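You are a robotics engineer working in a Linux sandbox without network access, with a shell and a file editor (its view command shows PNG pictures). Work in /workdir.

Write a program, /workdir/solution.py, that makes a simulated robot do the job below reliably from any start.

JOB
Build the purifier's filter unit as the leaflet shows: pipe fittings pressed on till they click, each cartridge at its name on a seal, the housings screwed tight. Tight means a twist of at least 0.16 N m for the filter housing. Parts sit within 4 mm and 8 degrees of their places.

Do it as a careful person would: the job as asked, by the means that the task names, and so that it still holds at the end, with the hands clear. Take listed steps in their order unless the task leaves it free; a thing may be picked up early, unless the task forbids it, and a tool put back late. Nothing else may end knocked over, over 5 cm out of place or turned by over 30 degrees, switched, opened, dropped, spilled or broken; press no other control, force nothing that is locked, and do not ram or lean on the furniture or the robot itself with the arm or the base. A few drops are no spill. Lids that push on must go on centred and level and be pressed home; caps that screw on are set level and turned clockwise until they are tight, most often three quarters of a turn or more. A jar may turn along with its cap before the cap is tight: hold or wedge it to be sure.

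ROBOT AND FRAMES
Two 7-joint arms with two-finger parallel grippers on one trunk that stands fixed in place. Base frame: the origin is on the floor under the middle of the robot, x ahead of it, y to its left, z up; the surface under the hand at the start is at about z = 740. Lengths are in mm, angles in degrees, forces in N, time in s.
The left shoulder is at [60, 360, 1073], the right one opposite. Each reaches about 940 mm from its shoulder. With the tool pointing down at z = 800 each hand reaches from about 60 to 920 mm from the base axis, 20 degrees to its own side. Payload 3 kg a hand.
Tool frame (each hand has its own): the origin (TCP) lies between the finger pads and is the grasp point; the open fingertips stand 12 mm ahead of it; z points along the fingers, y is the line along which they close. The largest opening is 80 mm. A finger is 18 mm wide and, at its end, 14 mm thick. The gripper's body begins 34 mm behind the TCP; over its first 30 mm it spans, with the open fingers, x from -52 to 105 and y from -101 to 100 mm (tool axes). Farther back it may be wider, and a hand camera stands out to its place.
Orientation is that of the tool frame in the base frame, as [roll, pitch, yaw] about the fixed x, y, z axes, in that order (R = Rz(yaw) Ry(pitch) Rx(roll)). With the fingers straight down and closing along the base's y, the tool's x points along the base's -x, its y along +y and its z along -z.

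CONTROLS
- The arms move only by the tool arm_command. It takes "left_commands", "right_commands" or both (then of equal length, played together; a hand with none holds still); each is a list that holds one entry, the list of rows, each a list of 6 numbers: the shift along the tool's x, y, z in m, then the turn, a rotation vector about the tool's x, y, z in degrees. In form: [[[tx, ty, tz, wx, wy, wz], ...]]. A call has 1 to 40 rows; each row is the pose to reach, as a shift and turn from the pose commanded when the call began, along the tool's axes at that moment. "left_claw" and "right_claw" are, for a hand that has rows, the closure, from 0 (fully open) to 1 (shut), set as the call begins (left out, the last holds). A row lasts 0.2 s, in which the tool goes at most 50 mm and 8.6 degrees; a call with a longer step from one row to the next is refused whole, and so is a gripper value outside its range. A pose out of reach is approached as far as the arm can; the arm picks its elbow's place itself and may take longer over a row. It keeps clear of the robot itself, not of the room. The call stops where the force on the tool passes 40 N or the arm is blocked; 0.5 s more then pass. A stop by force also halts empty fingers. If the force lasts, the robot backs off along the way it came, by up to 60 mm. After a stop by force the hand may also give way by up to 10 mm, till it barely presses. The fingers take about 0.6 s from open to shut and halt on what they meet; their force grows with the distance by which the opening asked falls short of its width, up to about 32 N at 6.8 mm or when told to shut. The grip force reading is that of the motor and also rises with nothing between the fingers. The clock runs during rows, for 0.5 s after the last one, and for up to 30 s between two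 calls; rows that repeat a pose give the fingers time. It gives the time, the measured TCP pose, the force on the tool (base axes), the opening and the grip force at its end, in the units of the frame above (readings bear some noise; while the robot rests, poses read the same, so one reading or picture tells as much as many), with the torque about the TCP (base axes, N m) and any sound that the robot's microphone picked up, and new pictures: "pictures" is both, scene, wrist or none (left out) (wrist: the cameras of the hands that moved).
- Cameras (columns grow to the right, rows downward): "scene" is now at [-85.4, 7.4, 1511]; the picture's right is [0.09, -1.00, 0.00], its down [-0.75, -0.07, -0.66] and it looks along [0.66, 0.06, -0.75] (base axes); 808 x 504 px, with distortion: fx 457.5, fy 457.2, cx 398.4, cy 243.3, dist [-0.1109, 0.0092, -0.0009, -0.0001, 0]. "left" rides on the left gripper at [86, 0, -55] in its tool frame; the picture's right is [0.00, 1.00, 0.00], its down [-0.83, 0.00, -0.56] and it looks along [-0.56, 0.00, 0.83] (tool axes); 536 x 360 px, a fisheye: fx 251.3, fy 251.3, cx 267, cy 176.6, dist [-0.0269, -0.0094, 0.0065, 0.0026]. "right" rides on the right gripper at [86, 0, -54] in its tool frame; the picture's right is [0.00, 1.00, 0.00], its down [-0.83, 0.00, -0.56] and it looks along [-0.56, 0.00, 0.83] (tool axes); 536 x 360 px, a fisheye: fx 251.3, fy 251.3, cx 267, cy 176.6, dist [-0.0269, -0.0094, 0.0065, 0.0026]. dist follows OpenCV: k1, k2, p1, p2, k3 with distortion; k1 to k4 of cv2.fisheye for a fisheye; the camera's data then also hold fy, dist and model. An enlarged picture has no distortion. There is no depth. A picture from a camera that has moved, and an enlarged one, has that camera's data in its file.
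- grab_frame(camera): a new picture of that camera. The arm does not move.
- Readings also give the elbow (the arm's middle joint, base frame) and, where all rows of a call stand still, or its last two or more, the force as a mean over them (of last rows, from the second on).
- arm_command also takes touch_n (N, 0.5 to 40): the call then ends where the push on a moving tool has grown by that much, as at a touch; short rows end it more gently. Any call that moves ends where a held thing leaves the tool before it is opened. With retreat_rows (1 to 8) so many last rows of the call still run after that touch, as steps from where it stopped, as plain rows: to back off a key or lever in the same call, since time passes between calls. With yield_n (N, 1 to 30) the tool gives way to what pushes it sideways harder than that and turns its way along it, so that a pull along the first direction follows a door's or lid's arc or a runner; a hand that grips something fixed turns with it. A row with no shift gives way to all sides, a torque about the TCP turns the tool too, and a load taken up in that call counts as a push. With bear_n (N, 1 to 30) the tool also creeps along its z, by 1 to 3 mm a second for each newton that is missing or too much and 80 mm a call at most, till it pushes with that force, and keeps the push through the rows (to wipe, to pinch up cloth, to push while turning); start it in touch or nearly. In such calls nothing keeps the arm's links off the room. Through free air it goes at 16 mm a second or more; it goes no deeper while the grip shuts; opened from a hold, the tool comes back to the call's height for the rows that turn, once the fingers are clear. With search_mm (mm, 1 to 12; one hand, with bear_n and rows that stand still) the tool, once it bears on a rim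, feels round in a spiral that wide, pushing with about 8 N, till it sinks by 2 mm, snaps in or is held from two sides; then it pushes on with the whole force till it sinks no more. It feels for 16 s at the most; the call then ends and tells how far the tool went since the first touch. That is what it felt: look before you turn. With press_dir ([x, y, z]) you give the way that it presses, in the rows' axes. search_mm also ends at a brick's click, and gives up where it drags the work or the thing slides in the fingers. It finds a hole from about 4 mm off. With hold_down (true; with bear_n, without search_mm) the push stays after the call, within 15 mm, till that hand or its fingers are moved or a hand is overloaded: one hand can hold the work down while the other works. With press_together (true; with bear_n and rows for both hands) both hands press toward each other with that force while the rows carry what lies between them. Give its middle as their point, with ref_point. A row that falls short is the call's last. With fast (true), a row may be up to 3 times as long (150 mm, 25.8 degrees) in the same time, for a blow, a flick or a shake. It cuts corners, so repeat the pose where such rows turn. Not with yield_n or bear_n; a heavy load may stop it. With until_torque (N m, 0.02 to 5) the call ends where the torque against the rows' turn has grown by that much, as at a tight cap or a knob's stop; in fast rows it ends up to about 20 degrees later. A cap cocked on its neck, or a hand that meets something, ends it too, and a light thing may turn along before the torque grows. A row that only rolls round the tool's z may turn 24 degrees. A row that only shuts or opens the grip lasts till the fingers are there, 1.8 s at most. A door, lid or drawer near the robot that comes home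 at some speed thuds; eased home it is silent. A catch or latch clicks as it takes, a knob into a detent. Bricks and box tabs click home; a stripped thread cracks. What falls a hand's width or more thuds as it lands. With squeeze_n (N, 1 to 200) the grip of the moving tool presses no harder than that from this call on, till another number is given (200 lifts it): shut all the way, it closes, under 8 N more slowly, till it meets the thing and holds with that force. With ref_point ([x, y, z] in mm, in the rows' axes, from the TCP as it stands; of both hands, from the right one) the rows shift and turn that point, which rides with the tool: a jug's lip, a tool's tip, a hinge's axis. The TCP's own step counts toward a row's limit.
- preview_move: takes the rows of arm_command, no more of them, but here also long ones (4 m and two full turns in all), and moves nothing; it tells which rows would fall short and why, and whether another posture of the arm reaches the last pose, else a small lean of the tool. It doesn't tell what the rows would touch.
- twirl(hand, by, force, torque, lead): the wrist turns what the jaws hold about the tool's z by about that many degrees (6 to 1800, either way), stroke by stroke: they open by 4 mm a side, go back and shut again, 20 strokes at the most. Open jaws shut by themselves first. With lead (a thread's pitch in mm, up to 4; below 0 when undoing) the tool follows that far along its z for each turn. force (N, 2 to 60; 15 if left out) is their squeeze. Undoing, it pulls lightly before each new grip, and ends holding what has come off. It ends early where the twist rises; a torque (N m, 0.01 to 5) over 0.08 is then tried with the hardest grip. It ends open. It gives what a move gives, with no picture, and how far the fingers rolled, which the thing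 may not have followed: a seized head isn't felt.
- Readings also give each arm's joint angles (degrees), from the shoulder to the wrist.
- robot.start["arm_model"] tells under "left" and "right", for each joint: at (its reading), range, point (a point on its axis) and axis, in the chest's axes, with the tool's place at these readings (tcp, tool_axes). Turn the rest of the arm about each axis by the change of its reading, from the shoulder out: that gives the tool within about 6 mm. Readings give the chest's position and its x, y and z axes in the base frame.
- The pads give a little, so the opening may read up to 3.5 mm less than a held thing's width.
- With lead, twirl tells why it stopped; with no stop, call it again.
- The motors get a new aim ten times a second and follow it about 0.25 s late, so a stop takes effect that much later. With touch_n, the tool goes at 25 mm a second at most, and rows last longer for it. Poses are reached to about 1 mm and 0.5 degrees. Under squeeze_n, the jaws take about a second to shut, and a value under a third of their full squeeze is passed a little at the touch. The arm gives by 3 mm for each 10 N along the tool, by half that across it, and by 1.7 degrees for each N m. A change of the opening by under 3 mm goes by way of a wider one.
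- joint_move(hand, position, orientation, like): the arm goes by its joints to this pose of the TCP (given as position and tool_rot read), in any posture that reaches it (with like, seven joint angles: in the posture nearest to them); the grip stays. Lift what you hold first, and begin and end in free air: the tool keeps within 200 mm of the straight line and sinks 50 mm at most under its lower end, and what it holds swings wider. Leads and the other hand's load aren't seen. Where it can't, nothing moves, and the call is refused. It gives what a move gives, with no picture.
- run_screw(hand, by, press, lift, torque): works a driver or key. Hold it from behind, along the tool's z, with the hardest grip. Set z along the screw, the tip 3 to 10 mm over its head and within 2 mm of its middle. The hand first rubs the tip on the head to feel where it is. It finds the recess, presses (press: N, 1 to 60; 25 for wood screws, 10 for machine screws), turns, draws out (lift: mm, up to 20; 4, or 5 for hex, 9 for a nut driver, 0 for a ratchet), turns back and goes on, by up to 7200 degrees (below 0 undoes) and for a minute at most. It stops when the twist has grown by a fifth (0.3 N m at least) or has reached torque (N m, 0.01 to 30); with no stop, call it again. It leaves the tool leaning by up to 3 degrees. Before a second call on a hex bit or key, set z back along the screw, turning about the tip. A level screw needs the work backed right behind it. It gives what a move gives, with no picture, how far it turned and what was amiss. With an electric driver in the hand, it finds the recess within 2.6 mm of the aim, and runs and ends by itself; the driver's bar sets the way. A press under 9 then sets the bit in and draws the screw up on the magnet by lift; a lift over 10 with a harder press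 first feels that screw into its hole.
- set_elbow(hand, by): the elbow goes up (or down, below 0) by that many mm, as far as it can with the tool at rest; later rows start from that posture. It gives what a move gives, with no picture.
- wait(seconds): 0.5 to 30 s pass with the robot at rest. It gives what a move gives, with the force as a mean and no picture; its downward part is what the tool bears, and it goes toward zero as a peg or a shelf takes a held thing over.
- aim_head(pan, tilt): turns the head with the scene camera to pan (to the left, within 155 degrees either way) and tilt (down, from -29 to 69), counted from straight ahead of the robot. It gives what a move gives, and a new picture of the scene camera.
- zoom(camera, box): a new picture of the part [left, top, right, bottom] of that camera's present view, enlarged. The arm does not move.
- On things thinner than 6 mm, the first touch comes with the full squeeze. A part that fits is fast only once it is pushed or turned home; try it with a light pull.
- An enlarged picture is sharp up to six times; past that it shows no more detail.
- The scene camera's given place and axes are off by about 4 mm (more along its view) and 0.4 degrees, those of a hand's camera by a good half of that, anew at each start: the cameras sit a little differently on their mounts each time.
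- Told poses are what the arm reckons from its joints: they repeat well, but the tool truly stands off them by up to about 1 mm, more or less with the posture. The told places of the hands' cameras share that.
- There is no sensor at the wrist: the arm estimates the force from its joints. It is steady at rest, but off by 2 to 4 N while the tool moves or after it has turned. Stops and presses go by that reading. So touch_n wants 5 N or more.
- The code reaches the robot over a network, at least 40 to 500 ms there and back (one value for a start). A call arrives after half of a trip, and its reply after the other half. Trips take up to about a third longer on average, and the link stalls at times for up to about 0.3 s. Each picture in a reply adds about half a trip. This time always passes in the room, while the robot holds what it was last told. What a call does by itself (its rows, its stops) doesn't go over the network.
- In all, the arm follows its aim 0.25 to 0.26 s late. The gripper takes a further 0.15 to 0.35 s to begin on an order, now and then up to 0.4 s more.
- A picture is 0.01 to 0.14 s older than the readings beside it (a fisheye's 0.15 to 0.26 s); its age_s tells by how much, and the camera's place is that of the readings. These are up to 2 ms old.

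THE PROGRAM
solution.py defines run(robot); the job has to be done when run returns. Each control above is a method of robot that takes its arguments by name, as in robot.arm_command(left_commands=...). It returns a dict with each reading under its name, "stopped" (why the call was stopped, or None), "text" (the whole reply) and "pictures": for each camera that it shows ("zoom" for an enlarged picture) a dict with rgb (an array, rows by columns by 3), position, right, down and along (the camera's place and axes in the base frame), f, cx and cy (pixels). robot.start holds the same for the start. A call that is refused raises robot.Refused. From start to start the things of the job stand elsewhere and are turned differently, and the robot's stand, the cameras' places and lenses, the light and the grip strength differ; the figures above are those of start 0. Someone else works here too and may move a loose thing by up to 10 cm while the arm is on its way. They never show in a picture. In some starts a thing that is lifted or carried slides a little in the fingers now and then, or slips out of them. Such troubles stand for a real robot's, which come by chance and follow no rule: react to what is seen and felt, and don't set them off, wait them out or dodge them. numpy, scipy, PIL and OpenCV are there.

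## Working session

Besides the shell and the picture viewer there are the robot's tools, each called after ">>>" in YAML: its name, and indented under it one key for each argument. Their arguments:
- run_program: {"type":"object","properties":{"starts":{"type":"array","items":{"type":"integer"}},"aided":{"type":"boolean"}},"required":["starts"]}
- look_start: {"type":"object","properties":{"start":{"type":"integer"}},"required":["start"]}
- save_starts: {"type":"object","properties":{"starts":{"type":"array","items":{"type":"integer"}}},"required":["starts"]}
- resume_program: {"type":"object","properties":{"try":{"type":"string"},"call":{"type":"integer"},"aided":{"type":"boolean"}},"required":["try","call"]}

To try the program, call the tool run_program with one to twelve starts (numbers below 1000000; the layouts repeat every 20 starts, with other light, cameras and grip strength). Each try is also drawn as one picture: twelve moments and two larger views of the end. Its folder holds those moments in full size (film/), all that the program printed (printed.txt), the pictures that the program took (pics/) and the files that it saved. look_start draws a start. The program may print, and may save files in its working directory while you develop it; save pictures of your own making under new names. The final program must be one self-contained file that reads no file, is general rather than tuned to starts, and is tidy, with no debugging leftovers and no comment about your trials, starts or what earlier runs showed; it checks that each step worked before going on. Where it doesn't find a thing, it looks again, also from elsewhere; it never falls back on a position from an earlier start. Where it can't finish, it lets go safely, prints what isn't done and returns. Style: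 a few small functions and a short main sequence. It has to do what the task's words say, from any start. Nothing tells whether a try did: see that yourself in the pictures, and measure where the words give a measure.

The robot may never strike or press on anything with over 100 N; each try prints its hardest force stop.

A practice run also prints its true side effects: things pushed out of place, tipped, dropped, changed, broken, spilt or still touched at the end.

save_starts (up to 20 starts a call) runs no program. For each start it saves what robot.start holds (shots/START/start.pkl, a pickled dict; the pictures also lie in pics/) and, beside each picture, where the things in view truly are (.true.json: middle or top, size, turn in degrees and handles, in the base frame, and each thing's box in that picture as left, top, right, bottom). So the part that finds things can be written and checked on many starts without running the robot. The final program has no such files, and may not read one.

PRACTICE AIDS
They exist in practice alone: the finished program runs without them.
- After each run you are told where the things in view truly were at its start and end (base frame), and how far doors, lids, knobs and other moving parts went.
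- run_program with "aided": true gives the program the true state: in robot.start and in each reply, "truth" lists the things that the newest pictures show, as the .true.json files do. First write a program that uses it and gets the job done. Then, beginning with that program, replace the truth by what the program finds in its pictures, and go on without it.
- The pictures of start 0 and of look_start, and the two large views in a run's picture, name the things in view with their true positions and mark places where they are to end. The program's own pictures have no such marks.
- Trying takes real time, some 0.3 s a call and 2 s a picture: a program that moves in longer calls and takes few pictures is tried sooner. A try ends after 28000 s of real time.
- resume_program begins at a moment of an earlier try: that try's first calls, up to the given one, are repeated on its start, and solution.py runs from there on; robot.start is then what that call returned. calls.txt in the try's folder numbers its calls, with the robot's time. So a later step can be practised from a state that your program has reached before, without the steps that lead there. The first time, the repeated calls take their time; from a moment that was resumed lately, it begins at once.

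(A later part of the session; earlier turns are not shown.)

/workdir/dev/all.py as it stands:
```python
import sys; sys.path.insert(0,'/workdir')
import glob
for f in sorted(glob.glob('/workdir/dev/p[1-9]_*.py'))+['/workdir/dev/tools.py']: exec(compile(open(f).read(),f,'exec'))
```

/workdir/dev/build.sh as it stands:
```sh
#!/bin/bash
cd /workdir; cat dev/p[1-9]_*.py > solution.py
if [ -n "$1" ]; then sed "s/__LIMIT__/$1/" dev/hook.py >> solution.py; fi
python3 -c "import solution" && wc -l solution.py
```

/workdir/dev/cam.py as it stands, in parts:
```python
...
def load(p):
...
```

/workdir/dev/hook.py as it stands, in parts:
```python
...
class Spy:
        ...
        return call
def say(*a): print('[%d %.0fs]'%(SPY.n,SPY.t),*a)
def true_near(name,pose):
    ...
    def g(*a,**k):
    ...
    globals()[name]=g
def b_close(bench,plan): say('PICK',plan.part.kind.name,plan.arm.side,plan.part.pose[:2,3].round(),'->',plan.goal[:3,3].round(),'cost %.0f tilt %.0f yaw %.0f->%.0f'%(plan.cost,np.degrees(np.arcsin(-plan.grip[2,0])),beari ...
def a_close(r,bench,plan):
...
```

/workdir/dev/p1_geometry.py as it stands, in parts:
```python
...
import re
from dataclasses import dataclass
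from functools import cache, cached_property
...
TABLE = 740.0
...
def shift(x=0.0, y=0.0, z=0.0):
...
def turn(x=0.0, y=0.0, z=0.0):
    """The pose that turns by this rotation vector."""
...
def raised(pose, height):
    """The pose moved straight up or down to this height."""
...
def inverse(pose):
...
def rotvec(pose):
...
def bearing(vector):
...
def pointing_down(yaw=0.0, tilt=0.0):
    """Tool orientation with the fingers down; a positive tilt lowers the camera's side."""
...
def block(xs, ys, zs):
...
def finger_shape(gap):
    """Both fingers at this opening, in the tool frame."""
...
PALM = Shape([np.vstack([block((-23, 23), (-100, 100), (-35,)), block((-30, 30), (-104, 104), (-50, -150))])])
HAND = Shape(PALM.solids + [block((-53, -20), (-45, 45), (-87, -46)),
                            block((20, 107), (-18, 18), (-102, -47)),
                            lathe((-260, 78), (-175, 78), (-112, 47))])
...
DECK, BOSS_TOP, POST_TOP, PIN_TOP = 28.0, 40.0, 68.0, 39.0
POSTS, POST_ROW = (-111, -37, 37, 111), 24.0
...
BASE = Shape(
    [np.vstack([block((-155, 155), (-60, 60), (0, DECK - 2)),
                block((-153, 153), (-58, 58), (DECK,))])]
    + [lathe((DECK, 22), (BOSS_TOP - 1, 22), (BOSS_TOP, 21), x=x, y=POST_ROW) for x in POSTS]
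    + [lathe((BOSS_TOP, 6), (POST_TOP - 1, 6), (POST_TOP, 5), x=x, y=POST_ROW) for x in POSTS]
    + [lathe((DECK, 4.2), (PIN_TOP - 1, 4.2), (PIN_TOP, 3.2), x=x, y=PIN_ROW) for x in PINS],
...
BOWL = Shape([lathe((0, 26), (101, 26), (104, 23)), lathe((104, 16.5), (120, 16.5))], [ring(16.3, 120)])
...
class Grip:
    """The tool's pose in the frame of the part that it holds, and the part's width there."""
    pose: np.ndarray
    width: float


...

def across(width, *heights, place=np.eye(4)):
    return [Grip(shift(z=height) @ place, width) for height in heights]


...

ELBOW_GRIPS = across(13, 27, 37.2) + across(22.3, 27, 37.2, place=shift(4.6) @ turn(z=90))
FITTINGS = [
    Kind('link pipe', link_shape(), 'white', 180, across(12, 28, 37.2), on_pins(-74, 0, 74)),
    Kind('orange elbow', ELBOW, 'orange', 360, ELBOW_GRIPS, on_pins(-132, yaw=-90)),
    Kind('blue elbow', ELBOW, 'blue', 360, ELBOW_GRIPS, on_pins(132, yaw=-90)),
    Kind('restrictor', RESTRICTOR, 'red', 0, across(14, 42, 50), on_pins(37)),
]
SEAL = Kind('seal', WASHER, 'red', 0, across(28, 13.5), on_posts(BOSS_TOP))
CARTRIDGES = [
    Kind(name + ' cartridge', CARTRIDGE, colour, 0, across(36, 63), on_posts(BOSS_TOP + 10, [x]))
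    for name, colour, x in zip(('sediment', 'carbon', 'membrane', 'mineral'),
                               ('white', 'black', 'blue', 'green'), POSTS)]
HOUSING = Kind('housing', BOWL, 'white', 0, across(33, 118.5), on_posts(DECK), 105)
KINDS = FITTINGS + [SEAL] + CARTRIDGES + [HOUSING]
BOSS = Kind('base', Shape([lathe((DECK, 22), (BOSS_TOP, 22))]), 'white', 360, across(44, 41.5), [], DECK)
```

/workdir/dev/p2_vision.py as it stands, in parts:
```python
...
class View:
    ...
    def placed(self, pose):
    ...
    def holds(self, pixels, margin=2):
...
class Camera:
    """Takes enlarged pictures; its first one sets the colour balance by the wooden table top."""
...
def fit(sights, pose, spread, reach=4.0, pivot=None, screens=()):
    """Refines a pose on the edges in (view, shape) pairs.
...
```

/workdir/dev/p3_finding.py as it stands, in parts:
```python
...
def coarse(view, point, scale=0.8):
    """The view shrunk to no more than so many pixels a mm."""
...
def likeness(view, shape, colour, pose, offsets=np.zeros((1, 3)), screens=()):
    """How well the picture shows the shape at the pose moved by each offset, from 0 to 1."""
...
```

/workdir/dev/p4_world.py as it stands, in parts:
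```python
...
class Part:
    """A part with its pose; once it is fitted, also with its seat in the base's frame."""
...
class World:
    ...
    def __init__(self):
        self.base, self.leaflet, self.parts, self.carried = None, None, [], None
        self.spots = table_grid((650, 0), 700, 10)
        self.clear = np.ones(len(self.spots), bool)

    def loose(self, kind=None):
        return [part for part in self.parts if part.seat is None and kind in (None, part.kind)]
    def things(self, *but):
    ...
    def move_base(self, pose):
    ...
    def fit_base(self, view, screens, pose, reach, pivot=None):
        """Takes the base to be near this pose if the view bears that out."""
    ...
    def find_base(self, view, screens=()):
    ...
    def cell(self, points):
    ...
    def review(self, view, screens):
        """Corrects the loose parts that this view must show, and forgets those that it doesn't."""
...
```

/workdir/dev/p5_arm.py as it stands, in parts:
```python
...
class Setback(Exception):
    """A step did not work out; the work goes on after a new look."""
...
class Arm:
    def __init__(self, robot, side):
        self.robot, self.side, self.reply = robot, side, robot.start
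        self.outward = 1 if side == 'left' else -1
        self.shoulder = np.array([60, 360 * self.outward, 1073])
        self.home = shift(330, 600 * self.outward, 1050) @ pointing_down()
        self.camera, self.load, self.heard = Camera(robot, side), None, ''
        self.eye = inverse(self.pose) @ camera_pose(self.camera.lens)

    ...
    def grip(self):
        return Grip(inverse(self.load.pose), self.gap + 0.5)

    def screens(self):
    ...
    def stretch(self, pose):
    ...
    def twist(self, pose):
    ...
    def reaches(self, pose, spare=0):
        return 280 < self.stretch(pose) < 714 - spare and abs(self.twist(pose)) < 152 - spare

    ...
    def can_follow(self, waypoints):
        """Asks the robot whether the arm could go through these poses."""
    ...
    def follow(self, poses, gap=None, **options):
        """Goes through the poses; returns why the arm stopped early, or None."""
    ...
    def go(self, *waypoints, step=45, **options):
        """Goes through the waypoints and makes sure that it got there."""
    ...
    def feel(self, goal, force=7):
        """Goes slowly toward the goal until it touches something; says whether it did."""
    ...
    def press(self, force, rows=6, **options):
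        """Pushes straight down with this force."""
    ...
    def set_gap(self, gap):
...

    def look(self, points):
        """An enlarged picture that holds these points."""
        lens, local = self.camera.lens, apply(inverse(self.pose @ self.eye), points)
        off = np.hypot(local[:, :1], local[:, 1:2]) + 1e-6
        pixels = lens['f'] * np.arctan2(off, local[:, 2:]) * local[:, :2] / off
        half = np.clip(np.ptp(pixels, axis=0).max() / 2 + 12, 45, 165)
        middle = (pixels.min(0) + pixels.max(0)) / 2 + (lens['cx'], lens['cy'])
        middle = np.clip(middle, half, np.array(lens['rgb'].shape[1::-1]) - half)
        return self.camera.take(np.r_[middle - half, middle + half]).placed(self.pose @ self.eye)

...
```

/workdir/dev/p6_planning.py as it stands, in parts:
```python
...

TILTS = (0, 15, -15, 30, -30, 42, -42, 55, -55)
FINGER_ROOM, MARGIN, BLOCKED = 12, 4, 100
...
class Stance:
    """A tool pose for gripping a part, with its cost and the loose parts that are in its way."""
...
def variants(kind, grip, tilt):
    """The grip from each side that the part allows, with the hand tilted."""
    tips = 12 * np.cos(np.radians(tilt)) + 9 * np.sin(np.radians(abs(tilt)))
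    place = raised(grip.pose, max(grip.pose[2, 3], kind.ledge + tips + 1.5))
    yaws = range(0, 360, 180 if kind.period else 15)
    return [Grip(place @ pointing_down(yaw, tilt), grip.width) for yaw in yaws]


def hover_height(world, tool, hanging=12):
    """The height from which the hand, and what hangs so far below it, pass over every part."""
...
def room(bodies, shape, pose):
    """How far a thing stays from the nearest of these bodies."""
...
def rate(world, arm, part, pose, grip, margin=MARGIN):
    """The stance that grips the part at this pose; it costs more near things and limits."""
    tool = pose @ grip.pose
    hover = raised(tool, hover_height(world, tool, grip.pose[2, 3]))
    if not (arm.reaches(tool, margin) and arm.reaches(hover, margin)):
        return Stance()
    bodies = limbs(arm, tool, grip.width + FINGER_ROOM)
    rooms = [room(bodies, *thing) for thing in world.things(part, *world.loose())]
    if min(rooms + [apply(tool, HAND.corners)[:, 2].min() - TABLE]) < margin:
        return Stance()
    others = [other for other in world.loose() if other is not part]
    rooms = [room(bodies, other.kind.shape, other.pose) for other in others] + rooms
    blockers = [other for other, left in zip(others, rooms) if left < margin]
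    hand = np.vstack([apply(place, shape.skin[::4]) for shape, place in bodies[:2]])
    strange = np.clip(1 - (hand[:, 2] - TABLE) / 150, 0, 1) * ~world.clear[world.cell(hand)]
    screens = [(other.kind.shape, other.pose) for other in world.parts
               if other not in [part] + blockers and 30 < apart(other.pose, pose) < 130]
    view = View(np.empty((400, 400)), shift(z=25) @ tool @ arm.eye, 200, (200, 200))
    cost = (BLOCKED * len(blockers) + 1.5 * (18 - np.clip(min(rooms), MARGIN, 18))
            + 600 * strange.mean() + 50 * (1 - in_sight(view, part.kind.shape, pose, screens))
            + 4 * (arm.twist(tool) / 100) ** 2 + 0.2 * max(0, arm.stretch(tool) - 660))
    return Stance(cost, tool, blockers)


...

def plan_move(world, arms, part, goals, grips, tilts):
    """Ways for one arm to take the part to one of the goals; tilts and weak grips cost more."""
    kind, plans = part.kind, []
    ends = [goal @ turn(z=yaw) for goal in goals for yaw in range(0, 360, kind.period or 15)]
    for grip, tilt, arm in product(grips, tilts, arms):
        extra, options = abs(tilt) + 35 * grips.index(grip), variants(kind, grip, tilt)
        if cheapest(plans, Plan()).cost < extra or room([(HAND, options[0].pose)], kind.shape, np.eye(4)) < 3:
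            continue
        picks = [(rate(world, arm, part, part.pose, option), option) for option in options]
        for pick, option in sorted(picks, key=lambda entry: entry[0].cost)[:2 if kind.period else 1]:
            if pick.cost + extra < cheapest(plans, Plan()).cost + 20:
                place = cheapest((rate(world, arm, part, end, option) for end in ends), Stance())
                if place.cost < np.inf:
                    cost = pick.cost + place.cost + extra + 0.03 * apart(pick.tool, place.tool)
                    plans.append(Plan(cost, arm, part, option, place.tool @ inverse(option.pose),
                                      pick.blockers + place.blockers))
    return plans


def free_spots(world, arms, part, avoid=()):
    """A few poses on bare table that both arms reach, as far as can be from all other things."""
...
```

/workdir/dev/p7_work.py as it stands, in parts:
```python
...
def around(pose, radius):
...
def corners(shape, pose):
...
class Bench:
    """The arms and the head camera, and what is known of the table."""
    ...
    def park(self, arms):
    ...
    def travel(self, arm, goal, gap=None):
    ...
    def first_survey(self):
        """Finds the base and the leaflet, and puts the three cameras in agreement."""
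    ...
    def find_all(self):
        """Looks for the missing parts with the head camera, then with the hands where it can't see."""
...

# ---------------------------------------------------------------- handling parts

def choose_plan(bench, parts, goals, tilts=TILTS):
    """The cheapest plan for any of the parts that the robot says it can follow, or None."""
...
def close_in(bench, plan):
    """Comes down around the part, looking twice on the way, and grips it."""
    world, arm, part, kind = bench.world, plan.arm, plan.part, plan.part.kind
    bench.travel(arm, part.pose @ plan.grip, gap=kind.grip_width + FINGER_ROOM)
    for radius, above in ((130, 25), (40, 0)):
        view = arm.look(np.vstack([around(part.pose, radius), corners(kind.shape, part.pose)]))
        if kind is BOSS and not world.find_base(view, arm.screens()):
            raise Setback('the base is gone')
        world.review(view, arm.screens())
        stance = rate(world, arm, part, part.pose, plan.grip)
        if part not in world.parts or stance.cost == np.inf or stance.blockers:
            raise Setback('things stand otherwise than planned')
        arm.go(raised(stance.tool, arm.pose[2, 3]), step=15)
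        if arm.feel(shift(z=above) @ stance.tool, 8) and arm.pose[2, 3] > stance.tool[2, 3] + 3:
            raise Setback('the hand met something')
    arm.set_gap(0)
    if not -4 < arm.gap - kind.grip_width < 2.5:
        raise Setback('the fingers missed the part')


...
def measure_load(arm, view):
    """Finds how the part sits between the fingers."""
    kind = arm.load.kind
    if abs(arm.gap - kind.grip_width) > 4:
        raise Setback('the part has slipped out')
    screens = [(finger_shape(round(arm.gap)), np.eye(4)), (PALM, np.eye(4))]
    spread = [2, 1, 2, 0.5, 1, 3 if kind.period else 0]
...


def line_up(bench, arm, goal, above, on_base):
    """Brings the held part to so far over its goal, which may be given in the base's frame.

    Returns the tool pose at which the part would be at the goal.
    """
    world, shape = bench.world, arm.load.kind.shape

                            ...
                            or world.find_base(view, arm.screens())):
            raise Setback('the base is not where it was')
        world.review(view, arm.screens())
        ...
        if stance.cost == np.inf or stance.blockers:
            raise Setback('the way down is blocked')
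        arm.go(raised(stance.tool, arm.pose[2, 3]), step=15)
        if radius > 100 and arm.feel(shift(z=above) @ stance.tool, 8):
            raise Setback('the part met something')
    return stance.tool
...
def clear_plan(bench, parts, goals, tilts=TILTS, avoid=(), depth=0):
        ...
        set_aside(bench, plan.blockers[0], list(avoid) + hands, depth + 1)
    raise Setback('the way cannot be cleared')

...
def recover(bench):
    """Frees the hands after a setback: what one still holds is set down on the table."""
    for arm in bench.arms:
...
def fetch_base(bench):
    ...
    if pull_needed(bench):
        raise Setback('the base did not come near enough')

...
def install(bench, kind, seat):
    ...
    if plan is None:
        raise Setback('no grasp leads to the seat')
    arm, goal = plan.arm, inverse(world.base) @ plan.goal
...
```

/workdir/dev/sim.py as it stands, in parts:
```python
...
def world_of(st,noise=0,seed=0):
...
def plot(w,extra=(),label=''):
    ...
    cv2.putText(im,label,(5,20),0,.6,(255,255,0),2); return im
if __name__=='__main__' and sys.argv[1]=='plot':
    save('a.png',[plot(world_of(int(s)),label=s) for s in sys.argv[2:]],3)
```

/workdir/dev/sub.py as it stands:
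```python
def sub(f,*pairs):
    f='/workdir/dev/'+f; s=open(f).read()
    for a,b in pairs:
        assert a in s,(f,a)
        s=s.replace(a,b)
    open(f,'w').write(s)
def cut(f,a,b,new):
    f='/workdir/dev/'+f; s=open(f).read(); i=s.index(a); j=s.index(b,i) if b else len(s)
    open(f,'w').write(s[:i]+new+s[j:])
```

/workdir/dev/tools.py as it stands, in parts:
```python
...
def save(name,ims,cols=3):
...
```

```bash
cd /workdir/dev; python3 - <<'EOF'
from sub import *
s=open('p7_work.py').read(); i=s.index('\n\n# ---------------------------------------------------------------- handling parts')
open('p7_work.py','w').write(s[:i])
sub('p4_world.py',('''        self.clear = np.ones(len(self.spots), bool)
''','''        self.clear = np.ones(len(self.spots), bool)
        self.setbacks, self.dice = 0, np.random.default_rng(0)
'''))
sub('p6_planning.py',('''    return Stance(cost, tool, blockers)''','''    return Stance(cost + 25 * world.setbacks * world.dice.random(), tool, blockers)'''),
('''"""The stance that grips the part at this pose; it costs more near things and limits."""''','''"""The stance that grips the part at this pose; it costs more near things and limits.

    After setbacks the costs are shuffled, so that other ways get their turn.
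    """'''))
sub('p5_arm.py',('''    def look(self, points):''','''    def squeeze(self):
        """Shuts the fingers; a stop by force halts them, so they are told again."""
        for _ in range(3):
            if not self.follow([self.pose], gap=0):
                return
        raise Setback('the fingers do not shut')

    def look(self, points):'''))
EOF
cat > p8_handling.py <<'EOF'


# ---------------------------------------------------------------- handling parts

def close_in(bench, plan):
    """Comes down around the part, looking twice on the way, and grips it."""
    world, arm, part, kind = bench.world, plan.arm, plan.part, plan.part.kind
    bench.travel(arm, part.pose @ plan.grip.pose, gap=plan.grip.width + FINGER_ROOM)
    for radius, above in ((130, 25), (40, 0)):
        view = arm.look(np.vstack([around(part.pose, radius), corners(kind.shape, part.pose)]))
        if kind is BOSS and not world.find_base(view, arm.screens()):
            raise Setback('the base is gone')
        world.review(view, arm.screens())
        stance = rate(world, arm, part, part.pose, plan.grip, margin=1)
        if part not in world.parts or stance.cost == np.inf or stance.blockers:
            raise Setback('things stand otherwise than planned')
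        arm.go(raised(stance.tool, arm.pose[2, 3]), step=15)
        if arm.feel(shift(z=above) @ stance.tool, 8) and arm.pose[2, 3] > stance.tool[2, 3] + 3:
            raise Setback('the hand met something')
    arm.squeeze()
    if abs(arm.gap - plan.grip.width) > 4:
        raise Setback('the fingers missed the part')


def pick_up(bench, plan):
    close_in(bench, plan)
    arm = plan.arm
    bench.world.parts.remove(plan.part)
    bench.world.carried = plan.part.kind
    arm.load, arm.width = Part(plan.part.kind, inverse(plan.grip.pose)), arm.gap
    arm.go(shift(z=20) @ arm.pose, step=10)


def measure_load(arm, view):
    """Finds how the part sits between the fingers, also if it has slid or swung there."""
    if not arm.holds():
        raise Setback('the part has slipped out')
    kind, view = arm.load.kind, view.placed(arm.eye)
    screens = [(finger_shape(round(arm.gap)), np.eye(4)), (PALM, np.eye(4))]

    def settle(pose):
        spread = [2, 1, 2, 0.5, 1.5, 3 if kind.period else 0]
        return fit([(view, kind.shape)], pose, spread, 3, np.zeros(3), screens)

    fits = [settle(arm.load.pose)]
    if fits[0][1] < 0.8:
        offsets, tries = block(np.arange(-12, 13, 1.5), [0], np.arange(-6, 19, 1.5)), []
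        for swing in range(-24, 25, 4):
            pose = turn(y=swing) @ arm.load.pose
            score = likeness(coarse(view, np.zeros(3), 1.2), kind.shape, kind.colour, pose, offsets, screens)
            tries.append((score.max(), shift(*offsets[score.argmax()]) @ pose))
        found = [settle(pose) for _, pose in sorted(tries, key=lambda entry: -entry[0])[:3]]
        fits += [(pose, support - 0.1) for pose, support in found]
    arm.load.pose, support = max(fits, key=lambda entry: entry[1])
    return support


def line_up(bench, arm, goal, above, on_base):
    """Brings the held part to so far over its goal, which may be given in the base's frame.

    Returns the tool pose at which the part would be at the goal.
    """
    world, shape = bench.world, arm.load.kind.shape

    def place():
        return world.base @ goal if on_base else goal

    bench.travel(arm, place() @ arm.grip.pose)
    for radius in (120, 55):
        view = arm.look(np.vstack([around(place(), radius), corners(shape, arm.pose @ arm.load.pose)]))
        measure_load(arm, view)
        if on_base and not (world.fit_base(view, arm.screens(), world.base, 3, place()[:3, 3])
                            or world.find_base(view, arm.screens())):
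            raise Setback('the base is not where it was')
        world.review(view, arm.screens())
        stance = rate(world, arm, arm.load, place(), arm.grip, margin=1)
        if stance.cost == np.inf or stance.blockers:
            raise Setback('the way down is blocked')
        arm.go(raised(stance.tool, arm.pose[2, 3]), step=15)
        if radius > 100 and arm.feel(shift(z=above) @ stance.tool, 8):
            raise Setback('the part met something')
    return stance.tool


def standing(pose):
    return shift(pose[0, 3], pose[1, 3], TABLE) @ turn(z=bearing(pose[:, 0]))


def let_go(bench, arm, seat=None):
    """Opens the fingers and lifts them off; returns the part as it now stands, and a view of it."""
    world, kind = bench.world, arm.load.kind
    part = Part(kind, standing(arm.pose @ arm.load.pose) if seat is None else world.base @ seat, seat)
    arm.set_gap(arm.width + FINGER_ROOM)
    arm.load = world.carried = None
    world.parts.append(part)
    arm.go(shift(z=30) @ arm.pose, step=15)
    return part, arm.look(np.vstack([around(part.pose, 50), corners(kind.shape, part.pose)]))


def put_down(bench, arm, spot):
    tool = line_up(bench, arm, spot, 12, on_base=False)
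    arm.feel(shift(z=-2) @ tool, 5)
    bench.world.review(let_go(bench, arm)[1], arm.screens())


def drag_base(bench, plan, slide):
    """Grips the base by a boss and slides it over the table."""
    world, arm = bench.world, plan.arm
    world.parts.append(plan.part)
    try:
        close_in(bench, plan)
    finally:
        world.parts.remove(plan.part)
    arm.feel(slide @ arm.pose, 25)
    world.move_base(standing(arm.pose @ inverse(plan.part.seat @ plan.grip.pose)))
    arm.set_gap(plan.grip.width + FINGER_ROOM)
    bench.travel(arm, arm.pose)
    if not world.find_base(arm.look(corners(BASE, world.base)), arm.screens()):
        raise Setback('the base is not where it was')


def recover(bench):
    """Frees the hands after a setback: what one still holds is set down on the table."""
    world = bench.world
    for arm in bench.arms:
        if arm.load and arm.holds():
            spots = [spot @ turn(z=yaw) for spot in free_spots(world, bench.arms, arm.load)
                     for yaw in range(0, 360, arm.load.kind.period or 30)]
            put_down(bench, arm, min(spots, key=lambda spot: rate(world, arm, arm.load, spot, arm.grip).cost))
        arm.load = None
        if arm.pose[2, 3] < hover_height(world, arm.pose) - 5:
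            arm.set_gap(min(80, round(arm.gap) + FINGER_ROOM))
            arm.go(raised(arm.pose, hover_height(world, arm.pose)), step=15)
    world.carried = None


# ---------------------------------------------------------------- making room

def best_plan(bench, plans):
    """The cheapest of the plans that the robot says it can follow, or None."""
    for plan in sorted(plans, key=lambda plan: plan.cost)[:6]:
        if plan.grip.pose[2, 2] < -0.999:
            return plan
        bench.park(arm for arm in bench.arms if arm is not plan.arm)
        ends = [plan.part.pose @ plan.grip.pose, plan.goal @ plan.grip.pose]
        height = hover_height(bench.world, ends[0], plan.grip.pose[2, 3] + 5)
        if plan.arm.can_follow([pose for end in ends for pose in (raised(end, height), end, raised(end, height))]):
            return plan
    return None


def clear_plan(bench, make_plans, avoid=(), depth=0):
    """A plan with nothing in its way, or None; first sets aside the loose parts that hinder it."""
    for _ in range(6):
        plan = best_plan(bench, make_plans())
        if plan is None or not plan.blockers:
            return plan
        hands = [(HAND, pose @ plan.grip.pose) for pose in (plan.part.pose, plan.goal)]
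        tallest = max(plan.blockers, key=lambda part: part.kind.shape.top)
        if depth > 2 or not set_aside(bench, tallest, list(avoid) + hands, depth + 1):
            break
    raise Setback('the way cannot be cleared')


def set_aside(bench, part, avoid=(), depth=0):
    """Takes a loose part to a free spot that both arms reach; says whether there was a way."""
    def plans():
        spots = free_spots(bench.world, bench.arms, part, avoid)
        return plan_move(bench.world, bench.arms, part, spots, part.kind.grips)

    plan = clear_plan(bench, plans, avoid, depth)
    if plan:
        pick_up(bench, plan)
        put_down(bench, plan.arm, plan.goal)
    return plan is not None


def pull_base(bench, distance):
    """Clears the table before the base and slides the base so far toward the robot."""
    world, slide = bench.world, shift(-distance)
    way = [(BASE, shift(-along) @ world.base) for along in np.linspace(0, distance, 4)[1:]]
    for part in sorted(world.loose(), key=lambda part: -part.kind.shape.top):
        if room(way, part.kind.shape, part.pose) < 15 and not set_aside(bench, part, way):
            raise Setback(f'the {part.kind.name} is in the way of the base')

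    def plans():
        seats = [shift(x, POST_ROW) @ turn(z=yaw) for x in POSTS[1:3] for yaw in (0, 45, 90, 135)]
        bosses = [Part(BOSS, world.base @ seat, seat) for seat in seats]
        return [plan for boss in bosses
                for plan in plan_move(world, bench.arms, boss, [slide @ boss.pose], BOSS.grips)]

    plan = clear_plan(bench, plans, way)
    if plan is None:
        raise Setback('the base cannot be gripped')
    drag_base(bench, plan, slide)


def fetch_base(bench):
    """Makes sure that an upright hand can stand over each of the base's posts."""
    def within_reach(pull):
        tools = [raised(shift(-pull) @ bench.world.base @ seat @ pointing_down(), 1030) for seat in HOUSING.seats]
        return all(min(arm.stretch(tool) for arm in bench.arms) < 705 for tool in tools)

    if not within_reach(0):
        pull_base(bench, next(filter(within_reach, range(0, 150, 5)), 150) + 12)
    if not within_reach(0):
        raise Setback('the base did not come near enough')


def plan_fitting(bench, kind, seat):
    """A free way for a part of this kind to its seat, if need be after moving it or the base."""
    world, arms, grips = bench.world, bench.arms, kind.grips[:1]

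    def plans(parts):
        return [plan for part in parts for plan in plan_move(world, arms, part, [world.base @ seat], grips)]

    for _ in range(4):
        plan = clear_plan(bench, lambda: plans(world.loose(kind)))
        if plan:
            return plan
        seat_is_open = plans([Part(kind, world.base @ seat)])
        if not (seat_is_open and any(set_aside(bench, part) for part in world.loose(kind))):
            pull_base(bench, 45)
    raise Setback('no grasp leads to the seat')
EOF
cat > p9_steps.py <<'EOF'


# ---------------------------------------------------------------- the steps of the job

def push_on(arm, tool, force, slack):
    """Presses the held part down its pin or post, feeling for the hole if it stays too high."""
    arm.feel(shift(z=-1) @ tool, 6)
    arm.press(force)
    if arm.pose[2, 3] - tool[2, 3] > slack:
        arm.press(force, search_mm=4)
    if arm.pose[2, 3] - tool[2, 3] > slack:
        raise Setback('the part does not go on')


def screw_tight(bench, arm, seat):
    """Turns the housing clockwise by its cap, stroke by stroke, until it resists twice running."""
    cap, resisted = bench.world.base @ seat @ HOUSING.grips[0].pose, False
    height = (arm.pose @ arm.load.pose @ HOUSING.grips[0].pose)[2, 3]
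    for _ in range(12):
        over = raised(cap, max(height, cap[2, 3]) + 0.5)
        over[:3, :3] = pointing_down(bearing(arm.pose[:, 1]) - 90)[:3, :3]
        arm.follow([over] * 3, gap=arm.width + 10)
        if arm.twist(over) < 0 or not resisted:
            if arm.follow([over @ turn(z=angle) for angle in np.linspace(0, arm.twist(over) - 140, 14)[1:]]):
                raise Setback('the hand met something while turning back')
        arm.squeeze()
        start = arm.pose
        stroke = [start @ turn(z=angle) for angle in np.linspace(0, arm.twist(start) + 140, 20)[1:]]
        stopped = bool(arm.follow(stroke, bear_n=6, until_torque=0.3))
        if stopped and resisted and arm.twist(start) - arm.twist(arm.pose) < 30:
            return
        resisted, height = stopped, arm.pose[2, 3]
    raise Setback('the housing does not get tight')


def install(bench, kind, seat):
    """Brings a part of this kind to its seat and fastens it there."""
    plan = plan_fitting(bench, kind, seat)
    arm, goal = plan.arm, inverse(bench.world.base) @ plan.goal
    pick_up(bench, plan)
    entry = (POST_TOP if kind is SEAL or kind in CARTRIDGES else BOSS_TOP) - seat[2, 3]
    tool = line_up(bench, arm, goal, entry + 7, on_base=True)
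    arm.heard = ''
    if kind is HOUSING:
        push_on(arm, tool, 6, 10)
        screw_tight(bench, arm, seat)
    else:
        push_on(arm, tool, 20 if kind in FITTINGS else 8, 3.5)
    if kind in FITTINGS and 'snap' not in arm.heard:
        raise Setback('no click was heard')
    check_seat(bench, arm, *let_go(bench, arm, goal))


def check_seat(bench, arm, part, view):
    world, shape = bench.world, part.kind.shape
    world.fit_base(view, arm.screens(), world.base, 3, part.pose[:3, 3])
    screens = world.things(part) + arm.screens()
    pose, support = fit([(view, shape)], part.pose, [0.5, 0.5, 4, 0, 0, 6 if part.kind.period else 0], 4, screens=screens)
    miss = inverse(part.pose) @ pose
    print('   seat', part.kind.name, miss[:3, 3].round(1), rotvec(miss).round(1), round(support, 2))


def persist(bench, step, *arguments):
    """Does a step, and again after each setback, a few times at most."""
    for bench.world.setbacks in range(7):
        try:
            recover(bench)
            bench.find_all()
            return step(bench, *arguments)
        except Setback as setback:
            print('setback:', setback)
    raise Setback('too many setbacks')


def run(robot):
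    bench = Bench(robot)
    to_do = [(kind, seat) for kind in KINDS for seat in kind.seats]
    try:
        bench.first_survey()
        persist(bench, fetch_base)
        while to_do:
            persist(bench, install, *to_do[0])
            print('fitted:', to_do.pop(0)[0].name)
    except Setback as setback:
        print(f'stopped ({setback}); not fitted:', ', '.join(kind.name for kind, _ in to_do))
    recover(bench)
    bench.park(bench.arms)
EOF
python3 - <<'EOF'
from sub import *
sub('p5_arm.py',("self.camera, self.load, self.heard = Camera(robot, side), None, ''","self.camera, self.heard = Camera(robot, side), ''\n        self.load, self.width = None, 0.0"),
("Grip(inverse(self.load.pose), self.gap + 0.5)\n","Grip(inverse(self.load.pose), self.width)\n\n    def holds(self):\n        return self.gap > self.width - 5\n"))
sub('p6_planning.py',("def plan_move(world, arms, part, goals, grips, tilts):","def plan_move(world, arms, part, goals, grips):"),("product(grips, tilts, arms)","product(grips, TILTS, arms)"))
sub('hook.py',("plan.grip[2,0]","plan.grip.pose[2,0]"),("@plan.grip)","@plan.grip.pose)"),("'cost %.0f tilt","'grip %.0f/%.0f'%(plan.grip.pose[2,3],plan.grip.width),'cost %.0f tilt"))
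EOF
cat >> sim.py <<'EOF'
class FakeRobot:
    start=pickle.load(open('/workdir/shots/0/start.pkl','rb'))
def simulate(st,noise=0,seed=0,verbose=False,moved=0):
    G=globals(); log=[]; rng=np.random.default_rng(seed)
    b=Bench(FakeRobot()); b.world=w=world_of(st,noise,seed); b.park=lambda a:None; b.find_all=lambda:None
    for _ in range(moved):
        for t in range(100):
            p=w.parts[rng.integers(len(w.parts))]; P=shift(*rng.uniform(-70,70,2))@p.pose@turn(z=rng.uniform(-30,30))
            if room(w.things(p),p.kind.shape,P)>8 and w.clear[w.cell(around(P,30))].all(): p.pose=P; break
    for a in b.arms: a.can_follow=lambda x:True
    def pick(bench,plan):
        t=np.degrees(np.arcsin(-plan.grip.pose[2,0])); g=plan.part.kind.grips[0]
        log.append(plan.part.kind.name[:3]+('/%.0f'%t if abs(t)>1 else '')+('^' if plan.grip.pose[2,3]>g.pose[2,3]+5 else '')+('x' if plan.grip.width!=g.width else '')+('(%.0f)'%plan.cost if plan.cost-abs(t)>80 else ''))
        w.parts.remove(plan.part); plan.arm.load=plan.part
    def put(bench,arm,spot): w.parts.append(Part(arm.load.kind,spot)); arm.load=None; log[-1]='['+log[-1]+']'
    def drag(bench,plan,slide): w.move_base(slide@w.base); log.append('PULL%.0f'%-slide[0,3])
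    def inst(bench,kind,seat):
        plan=plan_fitting(bench,kind,seat); pick(bench,plan); plan.arm.load=None; w.parts.append(Part(kind,plan.goal,inverse(w.base)@plan.goal))
    G.update(pick_up=pick,put_down=put,drag_base=drag,recover=lambda b:None,print=lambda *a,**k:log.append('!'+str(a[-1])[:22]))
    t=time.time(); ok=True
    try:
        persist(b,fetch_base)
        for kind in KINDS:
            for seat in kind.seats: persist(b,inst,kind,seat)
    except Setback: ok=False
    del G['print']
    short=[l for l in log if len(l)>3]
    print(st,'OK' if ok else 'FAIL at '+kind.name,'%d moves %.0fs:'%(len(log),time.time()-t),' '.join(log if verbose else short)[:260],flush=True)
    return b,ok
if __name__=='__main__' and sys.argv[1]=='run':
    ims=[]
    for s in sys.argv[4:]:
        b,ok=simulate(int(s),float(sys.argv[2]),int(sys.argv[3]),moved=int(sys.argv[3])>0 and 3)
        if not ok: ims.append(plot(b.world,label=s))
    if ims: save('f%s.png'%sys.argv[4],ims,3)
EOF
cd ..; export OMP_NUM_THREADS=1 OPENBLAS_NUM_THREADS=1; (timeout 560 python3 dev/sim.py run 0 0 0 1 2 3 4 5 6 7 8 9 > dev/o1.txt 2>&1 & timeout 560 python3 dev/sim.py run 0 0 10 11 12 13 14 15 16 17 18 19 > dev/o2.txt 2>&1; wait); cat dev/o1.txt dev/o2.txt
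```

```text
0 OK 21 moves 10s: [hou] [hou] [blu^] sea/15 hou/15
1 OK 22 moves 9s: [sed] [min] [blux(107)] [hou]
2 OK 19 moves 8s: lin/-15 lin/15 [mem] blu/-42 hou/15 hou/15
3 FAIL at restrictor 18 moves 12s: [sed] [mem] [lin] [lin] PULL87 ora/30 [hou] blu/15 !the base cannot be gri !the base cannot be gri !the base cannot be gri !the base cannot be gri !the base cannot be gri !the base cannot be gri !the base cannot be gri
4 OK 20 moves 7s: [lin^] [car] blu/15 res/15 hou/30
5 OK 18 moves 8s: lin/15 blu/-15(104) res/-30 sea/15 hou/15 hou/15 hou/15
6 OK 21 moves 10s: [sed] [hou] ora/15 [hou] blu/-15 hou/15 hou/15
7 OK 20 moves 8s: [mem] ora/-55 [hou] hou/15
8 OK 20 moves 10s: PULL32 lin/-15 [sed] blu/-55 sea/15 hou/15 hou/15 hou/30
9 OK 23 moves 10s: lin/30 [sed] [ora/-15x(121)] [mem] PULL45 [blu/15x(113)] sea/-15
10 OK 22 moves 11s: ora/-15 [hou] [car] [mem] [hou] hou/15 hou/15
11 OK 22 moves 9s: [mem] PULL42 [blu/30] [hou]
12 OK 21 moves 11s: [mem] [orax(98)] [hou] sea/15 sea/-15 hou/15
13 OK 21 moves 9s: [lin^] ora/-30 [hou] [sed] sea/-15
14 OK 21 moves 12s: [hou] [hou] [blu/30] blu/-15 sea/15 sea/15 sea/-15
15 OK 22 moves 8s: PULL32 [mem] [car] [sed] blu/-42 hou/15 hou/15
16 OK 21 moves 11s: [hou] [hou/15] ora/-15 [mem] res/15 sea/-15 sea/-30
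17 OK 18 moves 7s: lin/15 sea/-15
18 OK 19 moves 8s: lin/15 [hou] ora/15 min/30 hou/-15 hou/42
19 OK 22 moves 10s: lin/-15 [hou] [ora/15] [hou] [hou] car/-15
```

```bash
cd /workdir/dev; python3 - <<'EOF'
from sub import *
sub('p6_planning.py',("def plan_move(world, arms, part, goals, grips):","def plan_move(world, arms, part, goals, grips, tilts=TILTS):"),("product(grips, TILTS, arms)","product(grips, tilts, arms)"))
cut('p8_handling.py','''    def plans():
        seats = [shift(x, POST_ROW)''','''    plan = clear_plan(bench, plans, way)''','''    def plans():
        for x, yaw in product(POSTS[1:3], range(0, 180, 45)):
            seat = shift(x, POST_ROW) @ turn(z=yaw)
            boss = Part(BOSS, world.base @ seat, seat)
            for plan in plan_move(world, bench.arms, boss, [boss.pose], BOSS.grips):
                sweep = [(HAND, place @ seat @ plan.grip.pose) for _, place in way]
                met = [part for part in world.loose() if room(sweep, part.kind.shape, part.pose) < MARGIN]
                yield replace(plan, cost=plan.cost + BLOCKED * len(met), blockers=plan.blockers + met)

''')
sub('p1_geometry.py',('import dataclass','import dataclass, replace'))
cut('p8_handling.py','def fetch_base',None,'''def upright_arms(bench, place):
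    """The arms that can stand upright over a housing at this place."""
    tool = raised(place @ pointing_down(), TABLE + DECK + 2 * BOWL.top + 22)
    return [arm for arm in bench.arms if arm.stretch(tool) < 705]


def fetch_base(bench):
    """Makes sure that an upright hand can stand over each of the base's posts."""
    def within_reach(pull):
        return all(upright_arms(bench, shift(-pull) @ bench.world.base @ seat) for seat in HOUSING.seats)

    if not within_reach(0):
        pull_base(bench, next(filter(within_reach, range(0, 150, 5)), 150) + 12)
    if not within_reach(0):
        raise Setback('the base did not come near enough')


def plan_fitting(bench, kind, seat):
    """A free way for a part of this kind to its seat, if need be after moving it or the base."""
    world = bench.world

    def plans(parts):
        place = world.base @ seat
        arms = upright_arms(bench, place) if kind is HOUSING else bench.arms
        return [plan for part in parts for plan in plan_move(world, arms, part, [place], kind.grips[:1], TILTS[:5])]

    for _ in range(4):
        plan = clear_plan(bench, lambda: plans(world.loose(kind)))
        if plan:
            return plan
        seat_is_open = plans([Part(kind, world.base @ seat)])
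        if not (seat_is_open and any(set_aside(bench, part) for part in world.loose(kind))):
            pull_base(bench, 45)
    raise Setback('no grasp leads to the seat')
''')
EOF
cd ..; cat > dev/simall.sh <<'EOF'
cd /workdir; export OMP_NUM_THREADS=1 OPENBLAS_NUM_THREADS=1; (timeout 570 python3 dev/sim.py run $1 $2 0 1 2 3 4 5 6 7 8 9 > dev/o1.txt 2>&1 & timeout 570 python3 dev/sim.py run $1 $2 10 11 12 13 14 15 16 17 18 19 > dev/o2.txt 2>&1; wait); cat dev/o1.txt dev/o2.txt
EOF
bash dev/simall.sh 0 0
```

```text
0 OK 21 moves 9s: [hou] [hou] [blu^] sea/15 hou/15
1 OK 22 moves 9s: [sed] [min] [blux(107)] [hou]
2 OK 20 moves 7s: lin/-15 lin/15 [mem] [hou] hou/15
3 FAIL at restrictor 51 moves 49s: [sed] [mem] [lin] [lin] PULL87 ora/30 [hou] blu/15 PULL45 PULL45 [sea/-15] PULL45 PULL45 !no grasp leads to the  [hou] PULL45 [sed] [sea] PULL45 [hou] PULL45 PULL45 !no grasp leads to the  PULL45 PULL45 PULL45 PULL45 !no grasp leads to the  PULL45 PULL45 PULL4
4 OK 20 moves 7s: [lin^] [car] blu/15 res/15 hou/30
5 OK 19 moves 7s: lin/15 blu/-15(104) res/-30 sea/15 hou/15 hou/15 [hou/15] hou/15
6 OK 21 moves 8s: [sed] [hou] ora/15 [hou] blu/-15 hou/15
7 OK 21 moves 7s: [hou] [mem] [hou] car/15 hou/15
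8 OK 21 moves 7s: PULL32 lin/-15 [sed] [car] blu/15 sea/15 hou/30 hou/30
9 OK 23 moves 9s: lin/30 [sed] [ora/-15x(121)] [mem] PULL45 [blu/15x(113)] sea/-15
10 OK 22 moves 9s: ora/-15 [hou] [car] [mem] [hou] hou/15
11 OK 22 moves 9s: [mem] PULL42 [blu/30] [hou]
12 OK 21 moves 9s: [mem] [orax(98)] [hou] sea/15 sea/-15 hou/15
13 OK 21 moves 8s: [lin^] ora/-30 [hou] [sed] sea/-15
14 OK 21 moves 10s: [hou] [hou] [blu/30] blu/-15 sea/15 sea/15 sea/-15
15 OK 21 moves 7s: PULL32 [mem] [blu^] hou/15 hou/15
16 OK 21 moves 9s: [hou] [hou/15] ora/-15 [mem] res/15 sea/-15 sea/-30
17 OK 18 moves 7s: lin/15 sea/-15
18 OK 20 moves 8s: lin/15 [hou] ora/15 min/30 hou/-15 [hou/42] hou/-15
19 OK 22 moves 8s: lin/-15 [hou] [ora/15] [hou] [hou] car/-15
```

```bash
cd /workdir/dev; python3 - <<'EOF'
from sub import *
sub('p1_geometry.py',('''    """The tool's pose in the frame of the part that it holds, and the part's width there."""
    pose: np.ndarray
    width: float
''','''    """A pose in a part's frame and the part's width there; the tool stays so far short of it."""
    pose: np.ndarray
    width: float
    short: float = 0.0
'''),('''def across(width, *heights, place=np.eye(4)):
    return [Grip(shift(z=height) @ place, width) for height in heights]
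''','''def across(width, height, shortfalls=(0,), place=np.eye(4)):
    return [Grip(shift(z=height) @ place, width, short) for short in shortfalls]
'''),('across(13, 27, 37.2) + across(22.3, 27, 37.2, place=shift(4.6) @ turn(z=90))','across(13, 27, (0, 10.2)) + across(22.3, 27, (0, 10.2), shift(4.6) @ turn(z=90))'),
('across(12, 28, 37.2)','across(12, 28, (0, 9.2))'),('across(14, 42, 50)','across(14, 42, (0, 9))'),('across(36, 63)','across(36, 63, (0, 9))'))
sub('p6_planning.py',('Grip(place @ pointing_down(yaw, tilt), grip.width)','Grip(place @ pointing_down(yaw, tilt) @ shift(z=-grip.short), grip.width)'),('42, -42, 55, -55','40, -40, 50, -50'))
sub('p5_arm.py',('714 - spare','718 - spare'))
sub('p8_handling.py',('''        if plan.grip.pose[2, 2] < -0.999:
            return plan
''',''),('''    world, slide = bench.world, shift(-distance)
''','''    world, slide = bench.world, shift(-distance)
    if world.base[0, 3] - distance < 570:
        raise Setback('there is no room to draw the base nearer')
'''))
sub('sim.py',("plan.grip.pose[2,3]>g.pose[2,3]+5","np.linalg.norm(plan.grip.pose[:3,3]-g.pose[:3,3])>8"))
EOF
cd ..; OMP_NUM_THREADS=1 python3 dev/sim.py run 0 0 3; bash dev/simall.sh 2 1 | cut -c1-200
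```

```text
3 OK 26 moves 9s: [sed] [mem] [lin] [lin] PULL87 ora/30 [hou] blu/15 [res/-50^(132)] [car] sea/15 hou/15
0 OK 22 moves 11s: lin/15 [hou] [hou] [blu^] [mem]
1 OK 20 moves 8s: [sed] ora/15 [blu/-15^] sea/-30(128) min/-15
2 OK 19 moves 7s: lin/-15 lin/15 lin/-30 [hou] sea/-30 hou/-30 hou/15
3 FAIL at restrictor 25 moves 17s: [sed] [mem] [lin] [lin] PULL87 [hou] ora/-15 [hou] blu/15 PULL45 [hou] PULL45 [hou] [sea/-15] PULL45 !there is no room to dr !there is no room to dr !there is no roo
4 OK 21 moves 7s: lin/-15 [lin^] [hou] [car] hou/30
5 OK 19 moves 7s: lin/15 blu/-15(106) res/-30 min/15 hou/15 hou/15 [hou/15] hou/15
6 OK 21 moves 9s: [sed] [hou] [hou] blu/-15 hou/15
7 OK 21 moves 8s: [hou] [mem] [hou] car/15 hou/15
8 OK 21 moves 8s: PULL32 lin/-15 [sed] [car] blu/15 res/30 sea/15 hou/30 hou/30
9 OK 23 moves 9s: lin/30 [sed] [ora/-15x(122)] [mem] PULL45 [blu/-15x(119)]
10 OK 21 moves 8s: ora/-15 [hou] [hou] [mem] blu/-15 hou/15
11 OK 22 moves 9s: [mem] PULL42 [blu/30(113)] [hou]
12 OK 21 moves 10s: [mem] [orax(102)] [hou] sed/15 hou/15
13 OK 20 moves 8s: [hou] [sed] sea/-15 sea/-15
14 OK 22 moves 10s: lin/15 [hou] [hou] [blu/30] [hou] sea/-15 sea/15 sea/-15
15 OK 21 moves 7s: PULL32 [mem] [blu^] res/30 hou/15 hou/15
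16 OK 21 moves 10s: [hou] [hou/-15] ora/-15 [mem] res/15 sea/-15 hou/15
17 OK 19 moves 8s: lin/-15 [hou] sea/-15
18 OK 19 moves 8s: ora/15 sed/30 min/30 [hou/40] hou/-15
19 OK 21 moves 8s: lin/-15 [hou] [ora/15] ora/-30 [hou] car/-15
```

```bash
cd /workdir/dev; python3 - <<'EOF'
from sub import *
sub('p5_arm.py',('718 - spare','726 - spare'))
sub('p6_planning.py',('0.2 * max(0, arm.stretch(tool) - 660))','np.interp(arm.stretch(tool), [660, 705, 725], [0, 10, 110]))'))
sub('hook.py',("def say(*a): print('[%d %.0fs]'%(SPY.n,SPY.t),*a)","""import builtins
def say(*a):
    with open('dev.txt','a') as f: builtins.print('[%d %.0fs]'%(SPY.n,SPY.t),*a,file=f)
def print(*a):
    say(*a)
    if not str(a[0]).startswith(('fitted','  ')): builtins.print(SPY.n,*a)"""))
EOF
cd ..; OMP_NUM_THREADS=1 python3 dev/sim.py run 2 1 3; dev/build.sh 99
```

```text
3 OK 26 moves 11s: [sed] [mem] [lin] [lin] PULL87 [hou] ora/-15 [hou] blu/15 [res/-50^(187)] hou/15
1448 solution.py
```

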